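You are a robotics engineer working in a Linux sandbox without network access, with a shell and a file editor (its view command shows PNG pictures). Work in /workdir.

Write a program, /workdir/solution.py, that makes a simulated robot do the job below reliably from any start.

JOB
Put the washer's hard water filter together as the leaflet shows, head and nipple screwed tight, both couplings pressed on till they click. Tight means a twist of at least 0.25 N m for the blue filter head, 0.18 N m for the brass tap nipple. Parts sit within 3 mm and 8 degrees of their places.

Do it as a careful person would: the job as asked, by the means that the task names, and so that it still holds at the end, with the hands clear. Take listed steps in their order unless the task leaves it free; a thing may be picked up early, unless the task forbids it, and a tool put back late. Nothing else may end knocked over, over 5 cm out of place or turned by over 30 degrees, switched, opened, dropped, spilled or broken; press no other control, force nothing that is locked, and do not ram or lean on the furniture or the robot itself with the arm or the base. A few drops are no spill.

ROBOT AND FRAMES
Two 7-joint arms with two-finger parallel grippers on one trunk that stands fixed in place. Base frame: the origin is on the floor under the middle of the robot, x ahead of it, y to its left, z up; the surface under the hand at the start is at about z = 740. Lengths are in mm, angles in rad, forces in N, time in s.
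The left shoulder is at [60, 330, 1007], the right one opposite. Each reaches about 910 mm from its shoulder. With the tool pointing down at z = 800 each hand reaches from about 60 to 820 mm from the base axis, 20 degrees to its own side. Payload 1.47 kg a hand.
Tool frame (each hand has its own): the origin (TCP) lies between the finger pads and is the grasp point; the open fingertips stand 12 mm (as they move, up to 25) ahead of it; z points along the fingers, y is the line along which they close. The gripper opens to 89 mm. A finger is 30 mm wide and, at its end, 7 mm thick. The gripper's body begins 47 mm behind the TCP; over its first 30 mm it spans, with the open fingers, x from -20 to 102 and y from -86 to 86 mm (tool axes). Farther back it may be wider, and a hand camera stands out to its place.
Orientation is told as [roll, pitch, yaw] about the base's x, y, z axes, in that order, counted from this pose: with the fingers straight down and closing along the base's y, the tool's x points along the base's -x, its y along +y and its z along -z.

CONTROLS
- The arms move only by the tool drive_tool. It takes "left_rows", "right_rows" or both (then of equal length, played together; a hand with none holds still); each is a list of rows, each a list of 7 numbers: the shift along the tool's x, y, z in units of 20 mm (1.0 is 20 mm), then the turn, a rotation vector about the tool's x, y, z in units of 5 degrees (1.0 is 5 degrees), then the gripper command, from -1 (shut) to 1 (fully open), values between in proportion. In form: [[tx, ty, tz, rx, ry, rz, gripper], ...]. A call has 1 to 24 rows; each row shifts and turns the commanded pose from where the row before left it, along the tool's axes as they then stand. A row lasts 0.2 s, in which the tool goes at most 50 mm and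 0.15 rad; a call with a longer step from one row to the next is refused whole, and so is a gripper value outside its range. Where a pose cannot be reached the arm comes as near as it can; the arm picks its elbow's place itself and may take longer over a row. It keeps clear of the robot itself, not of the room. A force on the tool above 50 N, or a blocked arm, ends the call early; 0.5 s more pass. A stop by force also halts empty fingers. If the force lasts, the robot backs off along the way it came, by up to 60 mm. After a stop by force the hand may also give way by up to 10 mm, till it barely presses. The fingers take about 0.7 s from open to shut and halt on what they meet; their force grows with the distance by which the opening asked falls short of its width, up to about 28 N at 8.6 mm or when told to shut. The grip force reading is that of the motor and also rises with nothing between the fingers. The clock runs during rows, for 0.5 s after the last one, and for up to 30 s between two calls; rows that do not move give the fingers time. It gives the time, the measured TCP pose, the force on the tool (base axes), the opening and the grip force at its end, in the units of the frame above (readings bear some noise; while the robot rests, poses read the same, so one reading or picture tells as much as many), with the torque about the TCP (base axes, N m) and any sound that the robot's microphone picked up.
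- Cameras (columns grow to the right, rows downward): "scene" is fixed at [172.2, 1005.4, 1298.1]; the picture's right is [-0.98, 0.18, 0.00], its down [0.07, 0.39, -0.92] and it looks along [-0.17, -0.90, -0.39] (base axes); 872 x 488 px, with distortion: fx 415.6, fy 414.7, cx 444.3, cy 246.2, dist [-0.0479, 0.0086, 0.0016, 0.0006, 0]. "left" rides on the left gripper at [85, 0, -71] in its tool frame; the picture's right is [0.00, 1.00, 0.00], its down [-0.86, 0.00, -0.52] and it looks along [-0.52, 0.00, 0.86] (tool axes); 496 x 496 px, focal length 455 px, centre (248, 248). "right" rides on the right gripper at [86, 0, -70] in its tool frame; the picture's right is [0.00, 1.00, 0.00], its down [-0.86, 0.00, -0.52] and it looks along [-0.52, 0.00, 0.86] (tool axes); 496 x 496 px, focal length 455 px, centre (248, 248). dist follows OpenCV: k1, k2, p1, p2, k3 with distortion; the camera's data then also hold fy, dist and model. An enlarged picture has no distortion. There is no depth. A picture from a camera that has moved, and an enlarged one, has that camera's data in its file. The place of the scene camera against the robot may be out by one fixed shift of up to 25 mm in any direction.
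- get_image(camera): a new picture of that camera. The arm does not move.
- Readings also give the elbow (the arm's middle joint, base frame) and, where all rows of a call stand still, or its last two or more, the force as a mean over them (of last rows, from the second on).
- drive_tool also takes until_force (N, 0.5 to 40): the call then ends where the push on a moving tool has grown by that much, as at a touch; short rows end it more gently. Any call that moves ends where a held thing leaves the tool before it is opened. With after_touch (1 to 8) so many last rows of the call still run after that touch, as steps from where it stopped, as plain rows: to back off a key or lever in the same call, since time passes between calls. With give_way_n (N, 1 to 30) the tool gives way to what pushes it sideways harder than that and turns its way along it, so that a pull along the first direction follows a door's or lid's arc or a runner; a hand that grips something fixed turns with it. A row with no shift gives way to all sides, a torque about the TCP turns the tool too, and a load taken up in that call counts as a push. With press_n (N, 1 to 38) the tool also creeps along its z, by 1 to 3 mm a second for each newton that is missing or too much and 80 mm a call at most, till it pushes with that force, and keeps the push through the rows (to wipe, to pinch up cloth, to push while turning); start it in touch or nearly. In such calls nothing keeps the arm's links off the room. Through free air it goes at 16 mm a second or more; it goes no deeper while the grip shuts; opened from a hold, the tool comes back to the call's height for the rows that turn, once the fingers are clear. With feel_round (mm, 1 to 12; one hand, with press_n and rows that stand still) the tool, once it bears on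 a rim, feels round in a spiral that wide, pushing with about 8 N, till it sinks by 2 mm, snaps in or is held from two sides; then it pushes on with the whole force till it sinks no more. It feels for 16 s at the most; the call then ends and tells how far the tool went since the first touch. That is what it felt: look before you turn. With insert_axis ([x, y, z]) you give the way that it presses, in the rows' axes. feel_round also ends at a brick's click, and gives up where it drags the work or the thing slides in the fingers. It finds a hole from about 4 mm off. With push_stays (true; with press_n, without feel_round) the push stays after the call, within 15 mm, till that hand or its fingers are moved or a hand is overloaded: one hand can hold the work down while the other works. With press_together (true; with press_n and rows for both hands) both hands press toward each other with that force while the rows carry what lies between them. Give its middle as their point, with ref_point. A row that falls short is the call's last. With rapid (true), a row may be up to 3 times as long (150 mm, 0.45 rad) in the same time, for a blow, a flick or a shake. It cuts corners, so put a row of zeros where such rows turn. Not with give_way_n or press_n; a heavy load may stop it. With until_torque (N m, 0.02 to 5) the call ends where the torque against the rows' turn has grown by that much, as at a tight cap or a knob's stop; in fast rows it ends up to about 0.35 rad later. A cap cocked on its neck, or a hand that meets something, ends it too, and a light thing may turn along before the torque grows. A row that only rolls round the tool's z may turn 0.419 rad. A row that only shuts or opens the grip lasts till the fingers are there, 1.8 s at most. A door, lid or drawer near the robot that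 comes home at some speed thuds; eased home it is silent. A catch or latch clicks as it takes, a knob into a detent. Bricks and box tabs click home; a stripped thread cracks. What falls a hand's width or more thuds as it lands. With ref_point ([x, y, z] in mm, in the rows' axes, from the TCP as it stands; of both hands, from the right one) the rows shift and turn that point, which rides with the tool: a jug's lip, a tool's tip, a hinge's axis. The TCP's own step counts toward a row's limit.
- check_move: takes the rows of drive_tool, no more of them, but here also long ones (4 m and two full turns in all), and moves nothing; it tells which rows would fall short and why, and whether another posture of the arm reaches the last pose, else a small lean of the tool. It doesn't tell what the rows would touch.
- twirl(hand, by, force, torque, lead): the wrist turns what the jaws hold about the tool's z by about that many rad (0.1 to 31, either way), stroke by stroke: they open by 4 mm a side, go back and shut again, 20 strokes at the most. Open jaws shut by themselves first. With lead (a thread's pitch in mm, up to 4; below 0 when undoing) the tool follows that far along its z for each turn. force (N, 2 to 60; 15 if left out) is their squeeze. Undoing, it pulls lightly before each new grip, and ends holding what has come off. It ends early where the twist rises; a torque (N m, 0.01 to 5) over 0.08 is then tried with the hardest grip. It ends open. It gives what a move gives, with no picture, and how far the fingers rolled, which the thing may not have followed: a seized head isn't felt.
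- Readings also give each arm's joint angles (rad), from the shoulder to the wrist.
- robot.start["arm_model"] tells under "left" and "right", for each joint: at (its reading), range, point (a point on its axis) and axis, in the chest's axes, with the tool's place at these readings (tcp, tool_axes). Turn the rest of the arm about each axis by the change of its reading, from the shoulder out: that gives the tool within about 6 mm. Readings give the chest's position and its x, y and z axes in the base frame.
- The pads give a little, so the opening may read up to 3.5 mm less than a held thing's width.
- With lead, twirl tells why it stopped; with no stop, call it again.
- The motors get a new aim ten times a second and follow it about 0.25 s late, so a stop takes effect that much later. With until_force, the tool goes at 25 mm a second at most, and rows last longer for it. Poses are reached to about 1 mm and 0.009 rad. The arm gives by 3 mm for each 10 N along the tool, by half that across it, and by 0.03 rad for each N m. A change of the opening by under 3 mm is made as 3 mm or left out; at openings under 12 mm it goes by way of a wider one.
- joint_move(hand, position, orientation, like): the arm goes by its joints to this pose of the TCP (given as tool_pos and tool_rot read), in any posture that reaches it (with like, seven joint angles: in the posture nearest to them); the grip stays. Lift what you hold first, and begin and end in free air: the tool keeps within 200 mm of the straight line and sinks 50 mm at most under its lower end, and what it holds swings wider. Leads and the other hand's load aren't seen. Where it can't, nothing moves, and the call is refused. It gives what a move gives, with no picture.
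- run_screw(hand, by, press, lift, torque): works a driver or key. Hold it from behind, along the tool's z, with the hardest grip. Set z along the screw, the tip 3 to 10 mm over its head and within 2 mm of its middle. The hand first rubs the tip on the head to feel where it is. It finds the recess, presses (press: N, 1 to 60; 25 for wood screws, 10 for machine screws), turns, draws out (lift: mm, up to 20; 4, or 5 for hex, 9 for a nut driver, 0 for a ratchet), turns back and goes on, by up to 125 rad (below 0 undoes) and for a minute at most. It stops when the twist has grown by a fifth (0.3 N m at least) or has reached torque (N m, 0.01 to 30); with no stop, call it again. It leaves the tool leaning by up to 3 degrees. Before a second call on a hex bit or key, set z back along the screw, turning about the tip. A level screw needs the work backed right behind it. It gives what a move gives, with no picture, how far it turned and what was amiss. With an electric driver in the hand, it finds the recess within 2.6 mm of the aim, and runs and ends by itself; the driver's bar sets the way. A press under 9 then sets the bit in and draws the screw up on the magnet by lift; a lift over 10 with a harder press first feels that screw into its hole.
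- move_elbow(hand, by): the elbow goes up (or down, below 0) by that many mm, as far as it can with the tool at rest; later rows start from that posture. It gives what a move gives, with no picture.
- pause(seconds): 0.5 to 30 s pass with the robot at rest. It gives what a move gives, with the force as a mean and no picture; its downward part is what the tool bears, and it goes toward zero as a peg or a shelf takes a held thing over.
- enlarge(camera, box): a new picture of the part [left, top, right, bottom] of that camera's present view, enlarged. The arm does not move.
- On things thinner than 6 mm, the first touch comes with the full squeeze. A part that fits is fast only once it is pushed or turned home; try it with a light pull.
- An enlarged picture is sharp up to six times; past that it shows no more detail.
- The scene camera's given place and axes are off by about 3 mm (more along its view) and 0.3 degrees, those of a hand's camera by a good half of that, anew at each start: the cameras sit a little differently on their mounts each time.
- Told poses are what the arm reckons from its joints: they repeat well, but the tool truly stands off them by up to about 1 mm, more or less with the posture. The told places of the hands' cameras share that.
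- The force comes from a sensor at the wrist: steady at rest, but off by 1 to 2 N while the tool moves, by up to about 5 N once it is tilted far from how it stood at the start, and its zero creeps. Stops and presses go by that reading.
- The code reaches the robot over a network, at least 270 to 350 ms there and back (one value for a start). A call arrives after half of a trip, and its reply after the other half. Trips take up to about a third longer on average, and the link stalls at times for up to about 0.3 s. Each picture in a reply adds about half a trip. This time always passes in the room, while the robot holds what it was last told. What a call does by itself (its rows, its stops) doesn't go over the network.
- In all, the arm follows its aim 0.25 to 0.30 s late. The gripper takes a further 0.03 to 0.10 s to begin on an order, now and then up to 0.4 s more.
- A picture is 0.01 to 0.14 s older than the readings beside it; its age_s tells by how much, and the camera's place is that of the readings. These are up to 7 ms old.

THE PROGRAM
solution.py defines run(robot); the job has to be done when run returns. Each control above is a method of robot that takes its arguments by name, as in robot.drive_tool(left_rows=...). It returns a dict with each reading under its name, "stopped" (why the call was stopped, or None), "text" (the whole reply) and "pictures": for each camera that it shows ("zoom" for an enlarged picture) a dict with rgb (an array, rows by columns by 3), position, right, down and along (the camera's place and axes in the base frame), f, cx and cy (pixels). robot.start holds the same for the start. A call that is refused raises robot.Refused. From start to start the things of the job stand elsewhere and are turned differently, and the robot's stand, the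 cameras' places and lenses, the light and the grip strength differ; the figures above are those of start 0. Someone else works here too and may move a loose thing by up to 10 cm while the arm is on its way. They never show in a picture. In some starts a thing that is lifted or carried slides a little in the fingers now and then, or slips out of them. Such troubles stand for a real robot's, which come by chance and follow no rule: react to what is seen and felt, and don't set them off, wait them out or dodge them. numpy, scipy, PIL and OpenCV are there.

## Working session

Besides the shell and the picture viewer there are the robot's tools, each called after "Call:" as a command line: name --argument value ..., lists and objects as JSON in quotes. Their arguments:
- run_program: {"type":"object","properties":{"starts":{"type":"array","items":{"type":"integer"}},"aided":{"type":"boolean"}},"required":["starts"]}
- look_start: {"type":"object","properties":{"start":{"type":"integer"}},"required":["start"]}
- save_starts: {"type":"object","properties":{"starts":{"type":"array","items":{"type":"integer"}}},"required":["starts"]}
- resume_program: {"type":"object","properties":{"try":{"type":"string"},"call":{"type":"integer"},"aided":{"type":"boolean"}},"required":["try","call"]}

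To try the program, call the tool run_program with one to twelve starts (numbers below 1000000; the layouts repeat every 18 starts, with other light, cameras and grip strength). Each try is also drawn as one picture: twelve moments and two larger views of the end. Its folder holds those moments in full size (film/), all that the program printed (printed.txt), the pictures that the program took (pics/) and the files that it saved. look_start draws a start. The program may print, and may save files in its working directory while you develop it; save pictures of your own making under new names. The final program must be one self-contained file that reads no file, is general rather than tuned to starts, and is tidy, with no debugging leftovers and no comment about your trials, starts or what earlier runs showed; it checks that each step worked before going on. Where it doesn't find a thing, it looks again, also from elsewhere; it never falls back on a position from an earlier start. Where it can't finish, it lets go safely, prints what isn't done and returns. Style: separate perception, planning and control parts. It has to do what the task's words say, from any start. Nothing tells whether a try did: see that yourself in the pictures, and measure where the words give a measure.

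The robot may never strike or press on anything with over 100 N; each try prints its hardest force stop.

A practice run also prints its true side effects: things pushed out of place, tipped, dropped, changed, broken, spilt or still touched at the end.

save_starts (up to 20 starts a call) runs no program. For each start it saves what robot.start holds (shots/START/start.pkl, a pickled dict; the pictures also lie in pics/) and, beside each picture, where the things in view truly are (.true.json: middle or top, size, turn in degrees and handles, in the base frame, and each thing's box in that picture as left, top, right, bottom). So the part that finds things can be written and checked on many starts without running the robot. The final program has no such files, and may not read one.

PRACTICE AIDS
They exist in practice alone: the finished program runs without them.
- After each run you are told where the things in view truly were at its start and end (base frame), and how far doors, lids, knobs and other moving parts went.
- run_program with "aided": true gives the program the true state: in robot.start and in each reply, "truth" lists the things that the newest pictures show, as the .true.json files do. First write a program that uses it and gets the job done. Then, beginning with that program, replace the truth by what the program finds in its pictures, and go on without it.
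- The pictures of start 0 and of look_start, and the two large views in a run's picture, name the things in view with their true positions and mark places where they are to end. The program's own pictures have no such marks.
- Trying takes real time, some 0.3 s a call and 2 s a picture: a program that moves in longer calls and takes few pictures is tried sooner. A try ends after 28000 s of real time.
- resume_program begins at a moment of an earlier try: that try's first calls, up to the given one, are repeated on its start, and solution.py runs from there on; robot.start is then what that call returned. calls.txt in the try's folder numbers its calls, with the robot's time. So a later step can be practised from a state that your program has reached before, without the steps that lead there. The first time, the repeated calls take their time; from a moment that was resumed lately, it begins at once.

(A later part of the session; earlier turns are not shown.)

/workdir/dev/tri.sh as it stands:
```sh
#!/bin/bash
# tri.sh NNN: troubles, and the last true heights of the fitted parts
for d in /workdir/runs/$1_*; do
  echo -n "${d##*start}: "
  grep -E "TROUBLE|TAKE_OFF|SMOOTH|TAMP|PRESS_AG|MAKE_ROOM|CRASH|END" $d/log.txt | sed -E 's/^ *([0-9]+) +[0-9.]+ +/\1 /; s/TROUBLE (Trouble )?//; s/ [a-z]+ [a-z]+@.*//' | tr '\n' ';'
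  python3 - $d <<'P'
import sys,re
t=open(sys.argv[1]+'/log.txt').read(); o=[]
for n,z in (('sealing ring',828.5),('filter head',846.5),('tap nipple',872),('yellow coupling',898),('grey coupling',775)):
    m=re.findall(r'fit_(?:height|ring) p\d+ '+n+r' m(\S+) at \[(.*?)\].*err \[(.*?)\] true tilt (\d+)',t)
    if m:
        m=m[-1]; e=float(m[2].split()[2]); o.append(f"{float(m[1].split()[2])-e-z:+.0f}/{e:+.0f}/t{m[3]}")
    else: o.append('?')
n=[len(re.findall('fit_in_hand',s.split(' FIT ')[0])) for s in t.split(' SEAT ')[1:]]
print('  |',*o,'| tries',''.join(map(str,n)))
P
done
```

```bash
cd /workdir; dev/tri.sh 041; grep -c REFUSED runs/041_*/log.txt | cut -d: -f2 | tr '\n' ' '; for s in 243 245; do grep -B7 "TROUBLE NoWay" runs/041_start$s/log.txt | sed -E 's/ T \[[^]]*\]//; s/ F \[[^]]*\]//; s/^ *([0-9]+) +[0-9.]+ +/\1 /; s/  +/ /g; s/it found no way.*//' | cut -c1-130; done
```

```text
236: 164 SMOOTH_DOWN sealing ring;175 TAKE_OFF sealing ring;182 the sealing ring has slipped;188 SMOOTH_DOWN sealing ring;373 the grey coupling has slipped;425 END 10 cpu 68;  | -0/-1/t0 -0/-1/t0 +0/-1/t0 +0/-1/t0 +0/+1/t1 | tries 1111111113
237: 48 the filter bowl is not where it was;474 END 10 cpu 73;  | -0/+0/t0 -0/-1/t0 +0/-0/t0 +0/+1/t0 +0/+1/t0 | tries 1111112421
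238: 59 the steel strainer has slipped;274 the tap nipple has slipped;347 the yellow coupling has slipped;438 END 10 cpu 82;  | -0/+0/t0 -0/-2/t0 +0/-1/t0 +0/-1/t0 +0/-0/t0 | tries 1111111111
239: 67 the fingers missed the steel strainer;71 the steel strainer is not where it was;72 MAKE_ROOM steel strainer;451 END 10 cpu 71;  | -0/-1/t0 -0/+0/t0 +0/+0/t0 +0/-0/t0 +0/+1/t0 | tries 1111116111
240: 169 SMOOTH_DOWN sealing ring;389 END 10 cpu 71;  | -0/+0/t0 -0/+1/t0 +0/+0/t0 +0/+0/t0 +0/+1/t0 | tries 1111111111
241: 383 END 10 cpu 70;  | -0/+0/t0 -0/-0/t0 +0/-0/t0 +0/-0/t0 +0/+1/t0 | tries 1111111111
242: 55 the fingers missed the steel strainer;70 the steel strainer is not where it was;71 MAKE_ROOM steel strainer;403 END 10 cpu 74;  | -0/-0/t0 -0/-1/t0 +0/-0/t0 +0/-1/t0 +0/+1/t0 | tries 1111111111
243: 259 the fingers missed the tap nipple;263 the tap nipple is not where it was;264 MAKE_ROOM tap nipple;290 NoWay no clear way for the right hand;397 END 10 cpu 72;  | -0/-0/t0 -0/+0/t0 +0/-0/t0 +0/-0/t0 +0/+0/t0 | tries 1111111111
244: 414 END 10 cpu 68;  | -0/-1/t0 -0/-0/t0 +0/+0/t0 +0/-1/t0 +0/+0/t0 | tries 1111111111
245: 69 NoWay no clear way for the left hand;323 NoWay no clear way for the right hand;401 END 10 cpu 72;  | -0/-0/t0 -0/+0/t0 +0/+0/t0 +0/+0/t0 +0/+1/t1 | tries 01111111111
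246: 209 the fingers missed the filter head;213 the filter head is not where it was;214 MAKE_ROOM filter head;427 END 10 cpu 85;  | -0/-0/t0 -0/+0/t0 +0/-0/t0 +0/+0/t0 +0/-0/t0 | tries 1111111111
247: 92 the fingers missed the white cartridge;96 the white cartridge is not where it was;97 MAKE_ROOM white cartridge;426 END 10 cpu 79;  | -0/+0/t0 -0/-0/t0 +0/+0/t0 +0/-0/t0 +0/+1/t0 | tries 1111111121
0 6 1 5 3 3 1 6 7 12 3 9 288 R joint [377.6, 176.9, 984.7] h14 l0 dq0.03 o 88.9 
288 REFUSED joint_move right [278.7 214.4 953.3] [ 0. -23.9 -20.5] [ 1.3 0.4 0. 1.5 -0.4 1.3 -1.3] 
288 REFUSED joint_move right [278.7 214.4 985. ] [ 0. -23.9 -20.5] [ 1.3 0.4 0. 1.5 -0.4 1.3 -1.3] 
289 R joint [358.3, 146.4, 1050.8] h14 l0 dq0.04 o 88.9 
289 REFUSED joint_move right [278.7 214.4 953.3] [ 0. -23.9 -20.5] [ 1.3 0.4 0. 1.5 -0.4 1.3 -1.3] 
290 R joint [377.1, 176.4, 1050.2] h14 l0 dq0.04 o 88.9 
290 REFUSED joint_move right [278.7 214.4 953.3] [ 0. -23.9 -20.5] [ 1.3 0.4 0. 1.5 -0.4 1.3 -1.3] 
290 TROUBLE NoWay no clear way for the right hand
69 SEAT left steel strainer
69 REFUSED joint_move left [ 260.6 -236.9 1050. ] [ 0.2 -11.9 -15.2] [ 1.3 0.3 0. 1.4 -0.2 1.3 -2.1] 
69 REFUSED joint_move left [ 260.6 -236.9 1050. ] [ 0.2 -11.9 -15.2] [ 1.3 0.3 0. 1.4 -0.2 1.3 -2.1] 
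69 REFUSED joint_move left [ 260.6 -236.9 1050. ] [ 0.2 -11.9 -15.2] [ 1.3 0.3 0. 1.4 -0.2 1.3 -2.1] 
69 REFUSED joint_move left [ 260.6 -236.9 1050. ] [ 0.2 -11.9 -15.2] [ 1.3 0.3 0. 1.4 -0.2 1.3 -2.1] 
69 REFUSED joint_move left [ 260.6 -236.9 1050. ] [ 0.2 -11.9 -15.2] [ 1.3 0.3 0. 1.4 -0.2 1.3 -2.1] 
69 REFUSED joint_move left [ 260.6 -236.9 1050. ] [ 0.2 -11.9 -15.2] [ 1.3 0.3 0. 1.4 -0.2 1.3 -2.1] 
69 TROUBLE NoWay no clear way for the left hand
--
321 REFUSED joint_move right [ 448.7 -195. 835. ] [ 0. -36.1 120. ] [0.1 0.2 0. 2.2 0.6 1.1 0.7] 
322 R joint [428.6, -199.4, 835.3] h39 l50 dq0.00 o 25.9 
322 REFUSED joint_move right [ 448.7 -195. 803.6] [ 0. -36.1 120. ] [0.1 0.3 0. 2.2 0.7 1. 0.7] 
323 R joint [428.8, -199.7, 875.5] h39 l50 dq0.01 o 25.9 
323 REFUSED joint_move right [ 448.7 -195. 803.6] [ 0. -36.1 120. ] [0.1 0.3 0. 2.2 0.7 1. 0.7] 
323 REFUSED joint_move right [ 448.7 -195. 875. ] [ 0. -36.1 120. ] [0.1 0.1 0. 2.2 0.6 1.2 0.8] 
323 REFUSED joint_move right [ 448.7 -195. 925. ] [ 0. -36.1 120. ] [0. 0.1 0. 2.1 0.6 1.3 0.8] 
323 TROUBLE NoWay no clear way for the right hand
```

```bash
cd /workdir; ls; wc -l src/*; cat dev/build.sh; cat src/0_head.py src/1_parts.py
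```

```text
bak
dev
pics
runs
shots
solution.py
src
start0
   129 src/0_head.py
   276 src/1_parts.py
   499 src/2_perception.py
   531 src/3_planning.py
   615 src/4_control.py
   153 src/5_job.py
  2203 total
#!/bin/bash
# usage: build.sh [tries]  (no argument: the clean program)
cd /workdir; cat src/[0-5]_*.py > solution.py
if [ -n "$1" ]; then cat dev/trace.py >> solution.py; echo "_TRIES = $1" >> solution.py; fi
python3 -c "import ast,sys; ast.parse(open('/workdir/solution.py').read())" && wc -l solution.py
"""Put the washer's hard water filter together, in the order of its leaflet.

Sections: geometry, the parts, perception, planning, control, the job.
Lengths are in mm and angles in rad; places are in the base frame unless said otherwise.
"""
from collections import Counter
from contextlib import suppress
from dataclasses import dataclass, field, replace
from functools import cached_property, lru_cache
from itertools import cycle, islice, product
from operator import attrgetter

import cv2
import numpy as np
from scipy import ndimage
from scipy.optimize import least_squares
from scipy.spatial.transform import Rotation

# =====================================================================================
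# Geometry
# =====================================================================================

TABLE = 740.0
UP = np.array([0.0, 0.0, 1.0])
TOOL_DOWN = np.diag([-1.0, 1.0, -1.0])
DEG = np.pi / 180
HEADINGS = np.arange(0, 360, 15) * DEG


class Trouble(Exception):
    """Something did not go as planned; the step may be tried again."""


class NoWay(Trouble):
    """The planner finds no way to do it."""


class Hidden(Trouble):
    """What marks a seat does not show in the picture."""


class Replan(Trouble):
    """A close look showed a thing otherwise than it was planned for."""


def unit(v):
    v = np.asarray(v, float)
    return v / np.maximum(np.linalg.norm(v, axis=-1, keepdims=True), 1e-12)


def level(heading):
    """The level unit vector with this heading."""
    return np.array([np.cos(heading), np.sin(heading), 0.0])


def heading_of(v):
    return float(np.arctan2(v[1], v[0]))


def wrap(angle):
    return (angle + np.pi) % (2 * np.pi) - np.pi


def at_height(point, z):
    return np.array([point[0], point[1], z], float)


def level_distance(a, b):
    return float(np.hypot(a[0] - b[0], a[1] - b[1]))


def turn(rotation_vector):
    return Rotation.from_rotvec(rotation_vector).as_matrix()


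def turn_between(start, end):
    """The rotation vector, in base axes, that takes one orientation to another."""
    return Rotation.from_matrix(end @ start.T).as_rotvec()


def angle_between(a, b):
    return float(np.arccos(np.clip(unit(a) @ unit(b), -1, 1)))


@dataclass(frozen=True)
class Pose:
    """A place and an orientation, whose columns are the x, y and z axes."""

    p: np.ndarray
    R: np.ndarray

    def __matmul__(self, other):
        return Pose(self.p + self.R @ other.p, self.R @ other.R)

    def inverse(self):
        return Pose(-self.R.T @ self.p, self.R.T)

    def apply(self, points):
        return self.p + np.asarray(points, float) @ self.R.T

    def shifted(self, by):
        return Pose(self.p + by, self.R)

    def rolled(self, angle):
        return Pose(self.p, self.R @ turn(angle * UP))

    @property
    def z(self):
        return self.R[:, 2]


def tilted(heading, tilt=0.0):
    """The orientation whose z axis leans by `tilt` from the vertical toward `heading`."""
    return turn(heading * UP) @ turn([0.0, tilt, 0.0])


def tool_axes(heading, lean=0.0, side=0.0):
    """A tool that points down with its camera toward `heading`.

    With `lean` the hand leans toward its camera, with `side` toward one of its fingers.
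    """
    return tilted(heading, lean) @ turn([np.pi + side, 0.0, 0.0])


def finger_reach(opening):
    """How far the fingertips stand ahead of the TCP; they swing on parallel links."""
    return np.sqrt(55.0 ** 2 - (np.asarray(opening) / 2 - 9.04) ** 2) - 30.04


# =====================================================================================
# The parts
# =====================================================================================

PAINTS = ("blue", "green", "red", "orange", "brass", "yellow", "white", "steel", "grey", "black", "wood")
BLUE, GREEN, RED, ORANGE, BRASS, YELLOW, WHITE, STEEL, GREY, BLACK, WOOD = range(len(PAINTS))
ANY = -1


@dataclass
class Features:
    """What a shape shows to an eye: points on edges, on painted faces and just outside it."""

    edges: np.ndarray
    tangents: np.ndarray
    faces: np.ndarray
    paints: np.ndarray
    fringe: np.ndarray

    def moved(self, pose):
        return Features(pose.apply(self.edges), self.tangents @ pose.R.T,
                        pose.apply(self.faces), self.paints, pose.apply(self.fringe))

    def kept(self, test):
        edge, face = test(self.edges), test(self.faces)
        return Features(self.edges[edge], self.tangents[edge], self.faces[face], self.paints[face],
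                        self.fringe[test(self.fringe)])

    @staticmethod
    def joined(pieces):
        return Features(*(np.concatenate(arrays) for arrays in zip(*(vars(p).values() for p in pieces))))


class Solid:
    """A solid of revolution about z.

    Its outline is a loop of (radius, height, paint): outward along the bottom, up the outside
    and back. The paint is that of the face which starts at that corner.
    """

    GRID = 0.1
    STEPS = np.concatenate([np.arange(0.5, 4, 0.5), np.arange(4, 64, 1.2)])

    def __init__(self, *outline):
        self.corners = np.array([corner[:2] for corner in outline], float)
        self.paints = np.array([corner[2] for corner in outline])
        self.sides = np.roll(self.corners, -1, 0) - self.corners
        self.normals = unit(self.sides[:, ::-1] * [1, -1])
        self.radius, self.height = self.corners.max(0)
        self.filled = np.zeros((int(self.height / self.GRID) + 20, int(self.radius / self.GRID) + 20), np.uint8)
        cv2.fillPoly(self.filled, [np.round((self.corners + [0, 1]) / self.GRID).astype(np.int32)], 1)
        self.filled = cv2.erode(self.filled, np.ones((3, 3), np.uint8))

    def contains(self, points):
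        rows = np.clip((points[..., 2] + 1) / self.GRID + 0.5, 0, self.filled.shape[0] - 1)
        columns = np.minimum(np.hypot(points[..., 0], points[..., 1]) / self.GRID + 0.5, self.filled.shape[1] - 1)
        return self.filled[rows.astype(int), columns.astype(int)] > 0

    def hides(self, points, eye, steps=STEPS):
        """Which points lie behind the solid; all in its own frame."""
        return self.contains(points[:, None] + unit(eye - points)[:, None] * steps[:, None]).any(1)

    def depth_below(self, axis):
        """How far the solid reaches below its origin when its axis points this way."""
        return float(np.max(self.corners[:, 0] * np.hypot(axis[0], axis[1]) - self.corners[:, 1] * axis[2]))

    def features(self, pose, eye):
        sight = eye - pose.p
        across = unit(np.cross(pose.z, sight + 1e-6))
        facing = Pose(pose.p, np.column_stack([np.cross(across, pose.z), across, pose.z]))
        bearing = round(angle_between(sight, pose.z) / (2 * DEG))
        return self._seen_from(bearing, round(8 * np.log(np.linalg.norm(sight)))).moved(facing)

    @lru_cache(maxsize=4000)
    def _seen_from(self, bearing, remoteness):
        eye = np.exp(remoteness / 8) * np.array([np.sin(2 * DEG * bearing) + 1e-6, 0, np.cos(2 * DEG * bearing)])
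        edges, tangents = self._edges(eye)
        faces, paints = self._faces(eye)
        middle = UP * self.height / 2
        outward = unit(np.cross(tangents, eye - edges))
        outward *= np.sign(np.sum(outward * (edges - middle), 1))[:, None]
        fringe = (edges + 3 * outward)[::2]
        fringe = fringe[~self.hides(fringe, eye, np.arange(-60, 60, 1.0))]
        return Features(edges, tangents, faces, paints, fringe).kept(lambda points: ~self.hides(points, eye))

    def _facing(self, side, radius, height, angles, eye):
        return self.normals[side, 0] * (eye[0] * np.cos(angles) - radius) + self.normals[side, 1] * (eye[2] - height)

    @staticmethod
    def around(radius, height, angles):
        return np.stack(np.broadcast_arrays(radius * np.cos(angles), radius * np.sin(angles), height), -1)

    def _edges(self, eye, spacing=1.3):
        points, tangents = [], []
        for i, (radius, height) in enumerate(self.corners):
            if radius > 1:
                angles = np.linspace(0, 2 * np.pi, int(2 * np.pi * radius / spacing), endpoint=False)
                before, after = (self._facing(side, radius, height, angles, eye) > 0 for side in (i - 1, i))
                sharp = self.normals[i - 1] @ self.normals[i] < 0.8 or self.paints[i - 1] != self.paints[i]
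                angles = angles[(before ^ after) | (before & after & sharp)]
                points.append(self.around(radius, height, angles))
                tangents.append(self.around(1.0, 0.0, angles + np.pi / 2))
            (outward, upward), length = self.normals[i], np.linalg.norm(self.sides[i])
            if outward > 0.1 and length > 1.5:
                cosine = (outward * radius - upward * (eye[2] - height)) / (outward * eye[0])
                for angle in (np.arccos(cosine), -np.arccos(cosine)) if abs(cosine) < 1 else ():
                    along = self.corners[i] + np.arange(spacing / 2, length, spacing)[:, None] * unit(self.sides[i])
                    points.append(self.around(along[:, 0], along[:, 1], angle))
                    tangents.append(self.around(*unit(self.sides[i]), np.full(len(along), angle)))
        return np.concatenate(points), np.concatenate(tangents)

    def _faces(self, eye, count=900):
        areas = (self.corners[:, 0] + self.sides[:, 0] / 2) * np.linalg.norm(self.sides, axis=1)
        chance = np.random.default_rng(0)
        side = chance.choice(len(areas), count, p=areas / areas.sum())
        radius, height = (self.corners[side] + chance.uniform(0.1, 0.9, (count, 1)) * self.sides[side]).T
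        angles = chance.uniform(0, 2 * np.pi, count)
        seen = self._facing(side, radius, height, angles, eye) > chance.random(count) * np.linalg.norm(eye)
        seen &= self.paints[side] != ANY
        return self.around(radius, height, angles)[seen], self.paints[side][seen]


def bossed_disc(paint):
    return Solid((5.6, 0, paint), (19, 0, paint), (19, 2.8, paint), (9, 2.8, paint), (9, 12, paint), (5.6, 12, ANY))


def cartridge(height, paint, side):
    return Solid((6.2, 0, paint), (18.5, 0, side), (18.5, height, paint), (6.2, height, ANY),
                 (5.5, height - 1, ANY), (5.5, 1, ANY))


def coupling(collar, body):
    return Solid((7.6, 0, collar), (13.2, 0, collar), (13.2, 17, collar), (11.1, 17, body), (11.1, 27, body),
                 (6.3, 31, body), (6.6, 36, body), (5.9, 46, body), (4, 46, ANY), (4, 18, ANY), (7.6, 18, ANY))


@dataclass(frozen=True, eq=False)
class Part:
    """A part of the filter. Its origin is the middle of its bottom face, as it is to be fitted."""

    name: str
    shape: Solid
    key_paint: int
    width: float = 0.0  # between the fingers when it is taken upright
    tips: float = 0.0  # height of the fingertips over its origin in that grip
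    girth: float = 0.0  # between the fingers when it is taken lying
    lies_at: tuple = ()  # tilts at which it can rest on its side
    reversible: bool = False


STRAINER = Part("steel strainer", bossed_disc(STEEL), STEEL, 18.0, 5.5)
WHITE_CARTRIDGE = Part("white cartridge", cartridge(36, WHITE, STEEL), WHITE, 37.0, 22.0, 37.0, (90 * DEG,), True)
DIVIDER = Part("green divider", bossed_disc(GREEN), GREEN, 18.0, 5.5)
ORANGE_CARTRIDGE = Part("orange cartridge", cartridge(26, ORANGE, ORANGE), ORANGE, 37.0, 13.0, 37.0, (90 * DEG,), True)
RING = Part("sealing ring", Solid((23.8, 0, BLACK), (27.5, 0, BLACK), (27.5, 5, BLACK), (23.8, 5, BLACK)),
            BLACK, 9.0, -0.5, reversible=True)
HEAD = Part("filter head", Solid((23.5, 0, BLUE), (27.5, 0, BLUE), (27.5, 18.4, BLUE), (25.8, 20, BLUE),
                                 (14.6, 20, BLUE), (14.6, 31, BLUE), (11.2, 31, BLUE), (10.5, 30, BLUE),
                                 (10.5, 20, ANY), (0, 20, ANY), (0, 14, ANY), (23.5, 14, BLUE)),
            BLUE, 55.0, 4.0, 55.0, (90 * DEG,))
WASHER = Part("screen washer", Solid((0, 0, RED), (9.9, 0, RED), (9.9, 2.9, RED), (5.7, 2.9, ANY), (5.7, 11, ANY),
                                     (4.6, 13, ANY), (2.5, 14, ANY), (0, 14, ANY)),
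              RED, 11.4, 5.5, 19.8, (112 * DEG,))
NIPPLE = Part("tap nipple", Solid((4, 0, BRASS), (9.9, 0, BRASS), (9.9, 11, BRASS), (14, 11, BRASS),
                                  (14, 21.6, BRASS), (7, 21.6, BRASS), (7, 36.8, BRASS), (5.8, 38, BRASS),
                                  (4, 38, ANY)),
              BRASS, 28.0, 12.0, 28.0, (92 * DEG, 114 * DEG, 70 * DEG))
YELLOW_COUPLING = Part("yellow coupling", coupling(YELLOW, STEEL), YELLOW, 22.2, 18.5, 26.4, (100 * DEG,))
GREY_COUPLING = Part("grey coupling", coupling(GREY, GREY), GREY, 22.2, 18.5, 26.4, (100 * DEG,))

REST_HEIGHT, REST_RADIUS = 13.0, 36.0
RING_BORE, NECK_RADIUS = 23.8, 23.0
RING_WALL = 23.4  # from the ring's middle to the middle of a grip on its wall
BASE_HEIGHT, BASE_HALF_WIDTH, BASE_BACK, BASE_FRONT = 12.0, 29.0, -34.0, 74.0
SPIGOT_PLACE, SPIGOT_TOP = 56.0, 28.0
FLANGE_HEIGHT, ROD_HEIGHT, NECK_TOP, PORT_TOP = 83.0, 98.8, 102.0, 122.0
SPIGOT = Part("spigot", Solid((0, 0, ANY), (7, 0, BLUE), (7, 14.8, BLUE), (5.8, 16, BLUE), (3.8, 16, BLACK), (0, 16, ANY)), WOOD)
FLANGE = Part("flange", Solid((23, 0, BLUE), (27.5, 0, BLUE), (27.5, 3, BLUE), (23, 3, ANY)), BLUE)
ROD = Part("rod", Solid((0, 0, ANY), (5, 0, ANY), (5, 1, WHITE), (3.2, 3, WHITE), (0, 3, ANY)), WHITE)
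TUBE = Solid((0, 0, ANY), (23, 0, ANY), (23, 72, ANY), (0, 72, ANY))


class BowlShape:
    """The bowl: its origin is under the tube's axis and its x axis points to the spigot."""

    radius, height = 27.5, NECK_TOP

    def __init__(self):
        angles = np.linspace(0, np.pi / 2, 14)
        corners = [(BASE_FRONT, 1, 20.0), (BASE_BACK, 1, 14.0), (BASE_BACK, -1, 14.0), (BASE_FRONT, -1, 20.0)]
        loop = np.concatenate([
            np.array([x - np.sign(x) * r, y * (BASE_HALF_WIDTH - r), 0]) + Solid.around(r, 0.0, angles + i * np.pi / 2)
            for i, (x, y, r) in enumerate(corners)])
        loop = np.vstack([loop, loop[:1]])
        lengths = np.concatenate([[0], np.cumsum(np.linalg.norm(np.diff(loop, axis=0), axis=1))])
        self.rim = np.column_stack([np.interp(np.arange(0, lengths[-1], 1.6), lengths, c) for c in loop.T])
        self.along = unit(np.roll(self.rim, -1, 0) - np.roll(self.rim, 1, 0))
        self.deck = np.array([(x, y, BASE_HEIGHT) for x in np.arange(-26, 66, 5.0) for y in np.arange(-22.5, 23, 5)])

    def features(self, pose, eye):
        eye = pose.inverse().apply(eye)
        outward = np.cross(self.along, UP)
        near = np.sum(outward * (eye - self.rim), 1) > 0
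        outline = self.rim + np.where(near, 0.5, BASE_HEIGHT - 0.5)[:, None] * UP
        base = Features(outline, self.along, self.deck, np.full(len(self.deck), BLUE), (outline + 4 * outward)[::2])
        foot = UP * BASE_HEIGHT
        spigot = SPIGOT.shape.features(Pose(foot + [SPIGOT_PLACE, 0, 0], np.eye(3)), eye)
        low = Features.joined([base, replace(spigot, fringe=spigot.fringe[:0])])
        low = low.kept(lambda points: ~TUBE.hides(points - foot, eye - foot, np.arange(0, 150, 3.0)))
        flange = FLANGE.shape.features(Pose(UP * FLANGE_HEIGHT, np.eye(3)), eye)
        return Features.joined([low, replace(flange, fringe=flange.fringe[:0])]).moved(pose)


BOWL = Part("filter bowl", BowlShape(), BLUE, 55.0, 74.0)


@dataclass(frozen=True)
class Step:
    """A step of the leaflet. The heights are those of the part's origin over the table."""

    part: Part
    mouth: float  # where it meets the rim of its seat
    lodged: float  # how far the hand can lower it without force
    home: float
    pitch: float = 0.0  # of its thread
    twist: float = 0.0  # N m to tighten it with
    clicks: bool = False

    @property
    def drops_in(self):
        """Whether the part falls into a hollow when it is let go."""
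        return not (self.pitch or self.clicks or self.part is RING)


LEAFLET = (
    Step(STRAINER, NECK_TOP, NECK_TOP - STRAINER.tips, 12.0),
    Step(WHITE_CARTRIDGE, NECK_TOP, NECK_TOP - WHITE_CARTRIDGE.tips, 24.0),
    Step(DIVIDER, NECK_TOP, NECK_TOP - DIVIDER.tips, 60.0),
    Step(ORANGE_CARTRIDGE, NECK_TOP, NECK_TOP - ORANGE_CARTRIDGE.tips, 72.0),
    Step(RING, NECK_TOP, NECK_TOP - RING.tips, 86.0),
    Step(HEAD, NECK_TOP, 100.0, 91.0, pitch=3.0, twist=0.45),
    Step(WASHER, PORT_TOP, PORT_TOP - WASHER.tips, 110.5),
    Step(NIPPLE, PORT_TOP, 120.0, 113.0, pitch=1.8, twist=0.3),
    Step(YELLOW_COUPLING, 151.0, 146.0, 135.0, clicks=True),
    Step(GREY_COUPLING, SPIGOT_TOP, 23.0, 12.0, clicks=True),
)


@dataclass(frozen=True)
class Thing:
    """A part where it is believed to be; `match` tells how well a picture bore that out."""

    part: Part
    pose: Pose
    match: float = 0.0

    @property
    def middle(self):
        return self.pose.p + self.pose.z * self.part.shape.height / 2

    @property
    def tilt(self):
        return angle_between(self.pose.z, UP)

    @property
    def raised(self):
        """Whether a ring lies on its rest, not on the table."""
        return self.pose.p[2] > TABLE + REST_HEIGHT / 2

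    @property
    def heading(self):
        """Where the top of a thing on the table leans to, or where the bowl's spigot is."""
        return heading_of(np.cross(self.pose.R[:, 1], UP))
```

```bash
cd /workdir; cat src/5_job.py | head -520
```

```text
# =====================================================================================
# The job
# =====================================================================================


class Job:
    """Works through the leaflet, checking each step and trying it again if need be."""

    TRIES = 12

    def __init__(self, robot):
        link = Link(robot)
        self.world = World()
        self.planner = Planner(self.world, (Hand(link, "left"), Hand(link, "right")))
        self.mover = Mover(self.planner)
        self.scout = Scout(self.world, self.mover)
        self.worker = Worker(self.world, self.mover, self.scout)
        self.done = []
        self.fetches = Counter()

    def persist(self, action, *arguments):
        """Do something, making things safe and starting it anew after each mishap."""
        tries = 0.0
        while tries < self.TRIES:
            try:
                return action(*arguments)
            except Replan:
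                tries += 0.3
            except Trouble as trouble:
                tries += 1.0
                print(f"Trying again: {trouble}.")
                self.tidy(self.worker.make_safe)
        raise Trouble("too many tries")

    @staticmethod
    def tidy(action, *arguments):
        try:
            action(*arguments)
        except Trouble as trouble:
            print(f"While clearing up: {trouble}.")

    def station_bowl(self):
        """See to it that the bowl stands where both hands can work on it."""
        bowl = self.scout.locate(BOWL)
        moved = self.world.station is None or level_distance(bowl.pose.p, self.world.station) > 15
        if moved and NIPPLE not in self.world.fast:
            move = self.planner.move_to_station()
            if move:
                self.worker.move(*move)
            self.world.station = self.world.things[BOWL].pose.p

    def make_room(self, part):
        """Take the bowl away from a part that may lie against it."""
        base = self.world.things[BOWL].pose.apply([20, 0, 0])
        if not self.scout.search(part) or level_distance(self.world.things[part].middle, base) < 110:
            self.worker.move(*self.planner.move_to_station(elsewhere=True))
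            self.world.last_seen[part] = base

    def find(self, step):
        """Make sure that the part is known to be on the table, or on its seat, where it may have fallen."""
        part = step.part
        self.fetches[part] += 1
        if self.fetches[part] % 3 == 0:
            self.make_room(part)
        if not self.scout.search(part):
            if not (self.scout.peer_in(step)[0] if step.drops_in else self.scout.inspect(step).match > FAIR_MATCH):
                raise Trouble(f"the {part.name} is nowhere to be seen")
            self.world.fitted[part] = step.lodged

    def fetch(self, step):
        """Get the part into a hand, upright; stand it up or shift it first if it needs that."""
        for _ in range(4):
            thing = self.scout.locate(step.part)
            grasp = self.planner.grasp_to_fit(thing, step) if thing.tilt < 30 * DEG else None
            if grasp:
                self.scout.calibrate(grasp.hand)
                self.worker.take(grasp)
                return grasp.hand
            self.worker.move(*self.planner.prepare(thing))
        raise Trouble(f"the {step.part.name} does not stay upright")

    def missing(self, part):
        """A part is not on its seat: take note of it and have the step done anew."""
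        del self.world.fitted[part]
        raise Trouble(f"the {part.name} is not on its seat")

    def settle_in(self, step):
        """See to it that a part which drops into a hollow has done so."""
        for _ in range(4):
            shows, sticks_out = self.scout.peer_in(step)
            if not shows and self.scout.search(step.part):
                self.missing(step.part)
            if not sticks_out:
                return
            self.worker.tamp(step)
        raise Trouble(f"the {step.part.name} does not drop in")

    def work_home(self, step):
        """Screw or press a part on its seat till it is fast and is seen to be home."""
        part = step.part
        for turns in range(4):
            seen = self.scout.inspect(step)
            if seen.match < FAIR_MATCH:
                seen = self.scout.inspect(step)
            if seen.match < FAIR_MATCH:
                self.missing(part)
            height = self.world.fitted[part] = max(seen.pose.p[2] - TABLE, step.home)
            if height < step.home + (5.5 if step.clicks else 3) and seen.tilt < 8 * DEG and (part is RING or part in self.world.fast):
                return
            if turns and (part is RING or step.pitch and height > step.lodged - 2):
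                self.worker.take_off(step, seen)
                raise Trouble(f"the {part.name} sat askew")
            if part is RING:
                self.worker.smooth_down(step, seen)
            elif step.pitch:
                self.station_bowl()
                self.worker.screw(step)
            else:
                self.worker.press_again(step, seen)
        raise Trouble(f"the {part.name} does not go home")

    def fit(self, step):
        """One step of the leaflet: put the part on its seat, work it home and see that it is."""
        part = step.part
        self.scout.locate(BOWL)
        if part not in self.world.fitted:
            self.find(step)
        if part not in self.world.fitted:
            self.station_bowl()
            self.scout.calibrate(self.worker.right)
            self.worker.seat(self.fetch(step), step)
        if step.drops_in:
            self.settle_in(step)
        else:
            self.work_home(step)
        self.world.fitted[part] = step.home

    def run(self):
        try:
            self.persist(self.scout.survey)
            for step in LEAFLET[len(self.done):]:
                self.persist(self.fit, step)
                self.done.append(step)
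        except Trouble as trouble:
            print(f"Giving up: {trouble}.")
        for hand in self.planner.hands:
            self.tidy(self.mover.park, hand)
        undone = [step.part.name for step in LEAFLET if step not in self.done]
        print(f"Not fitted: {', '.join(undone)}." if undone else "The filter is put together.")


def run(robot):
    Job(robot).run()
```

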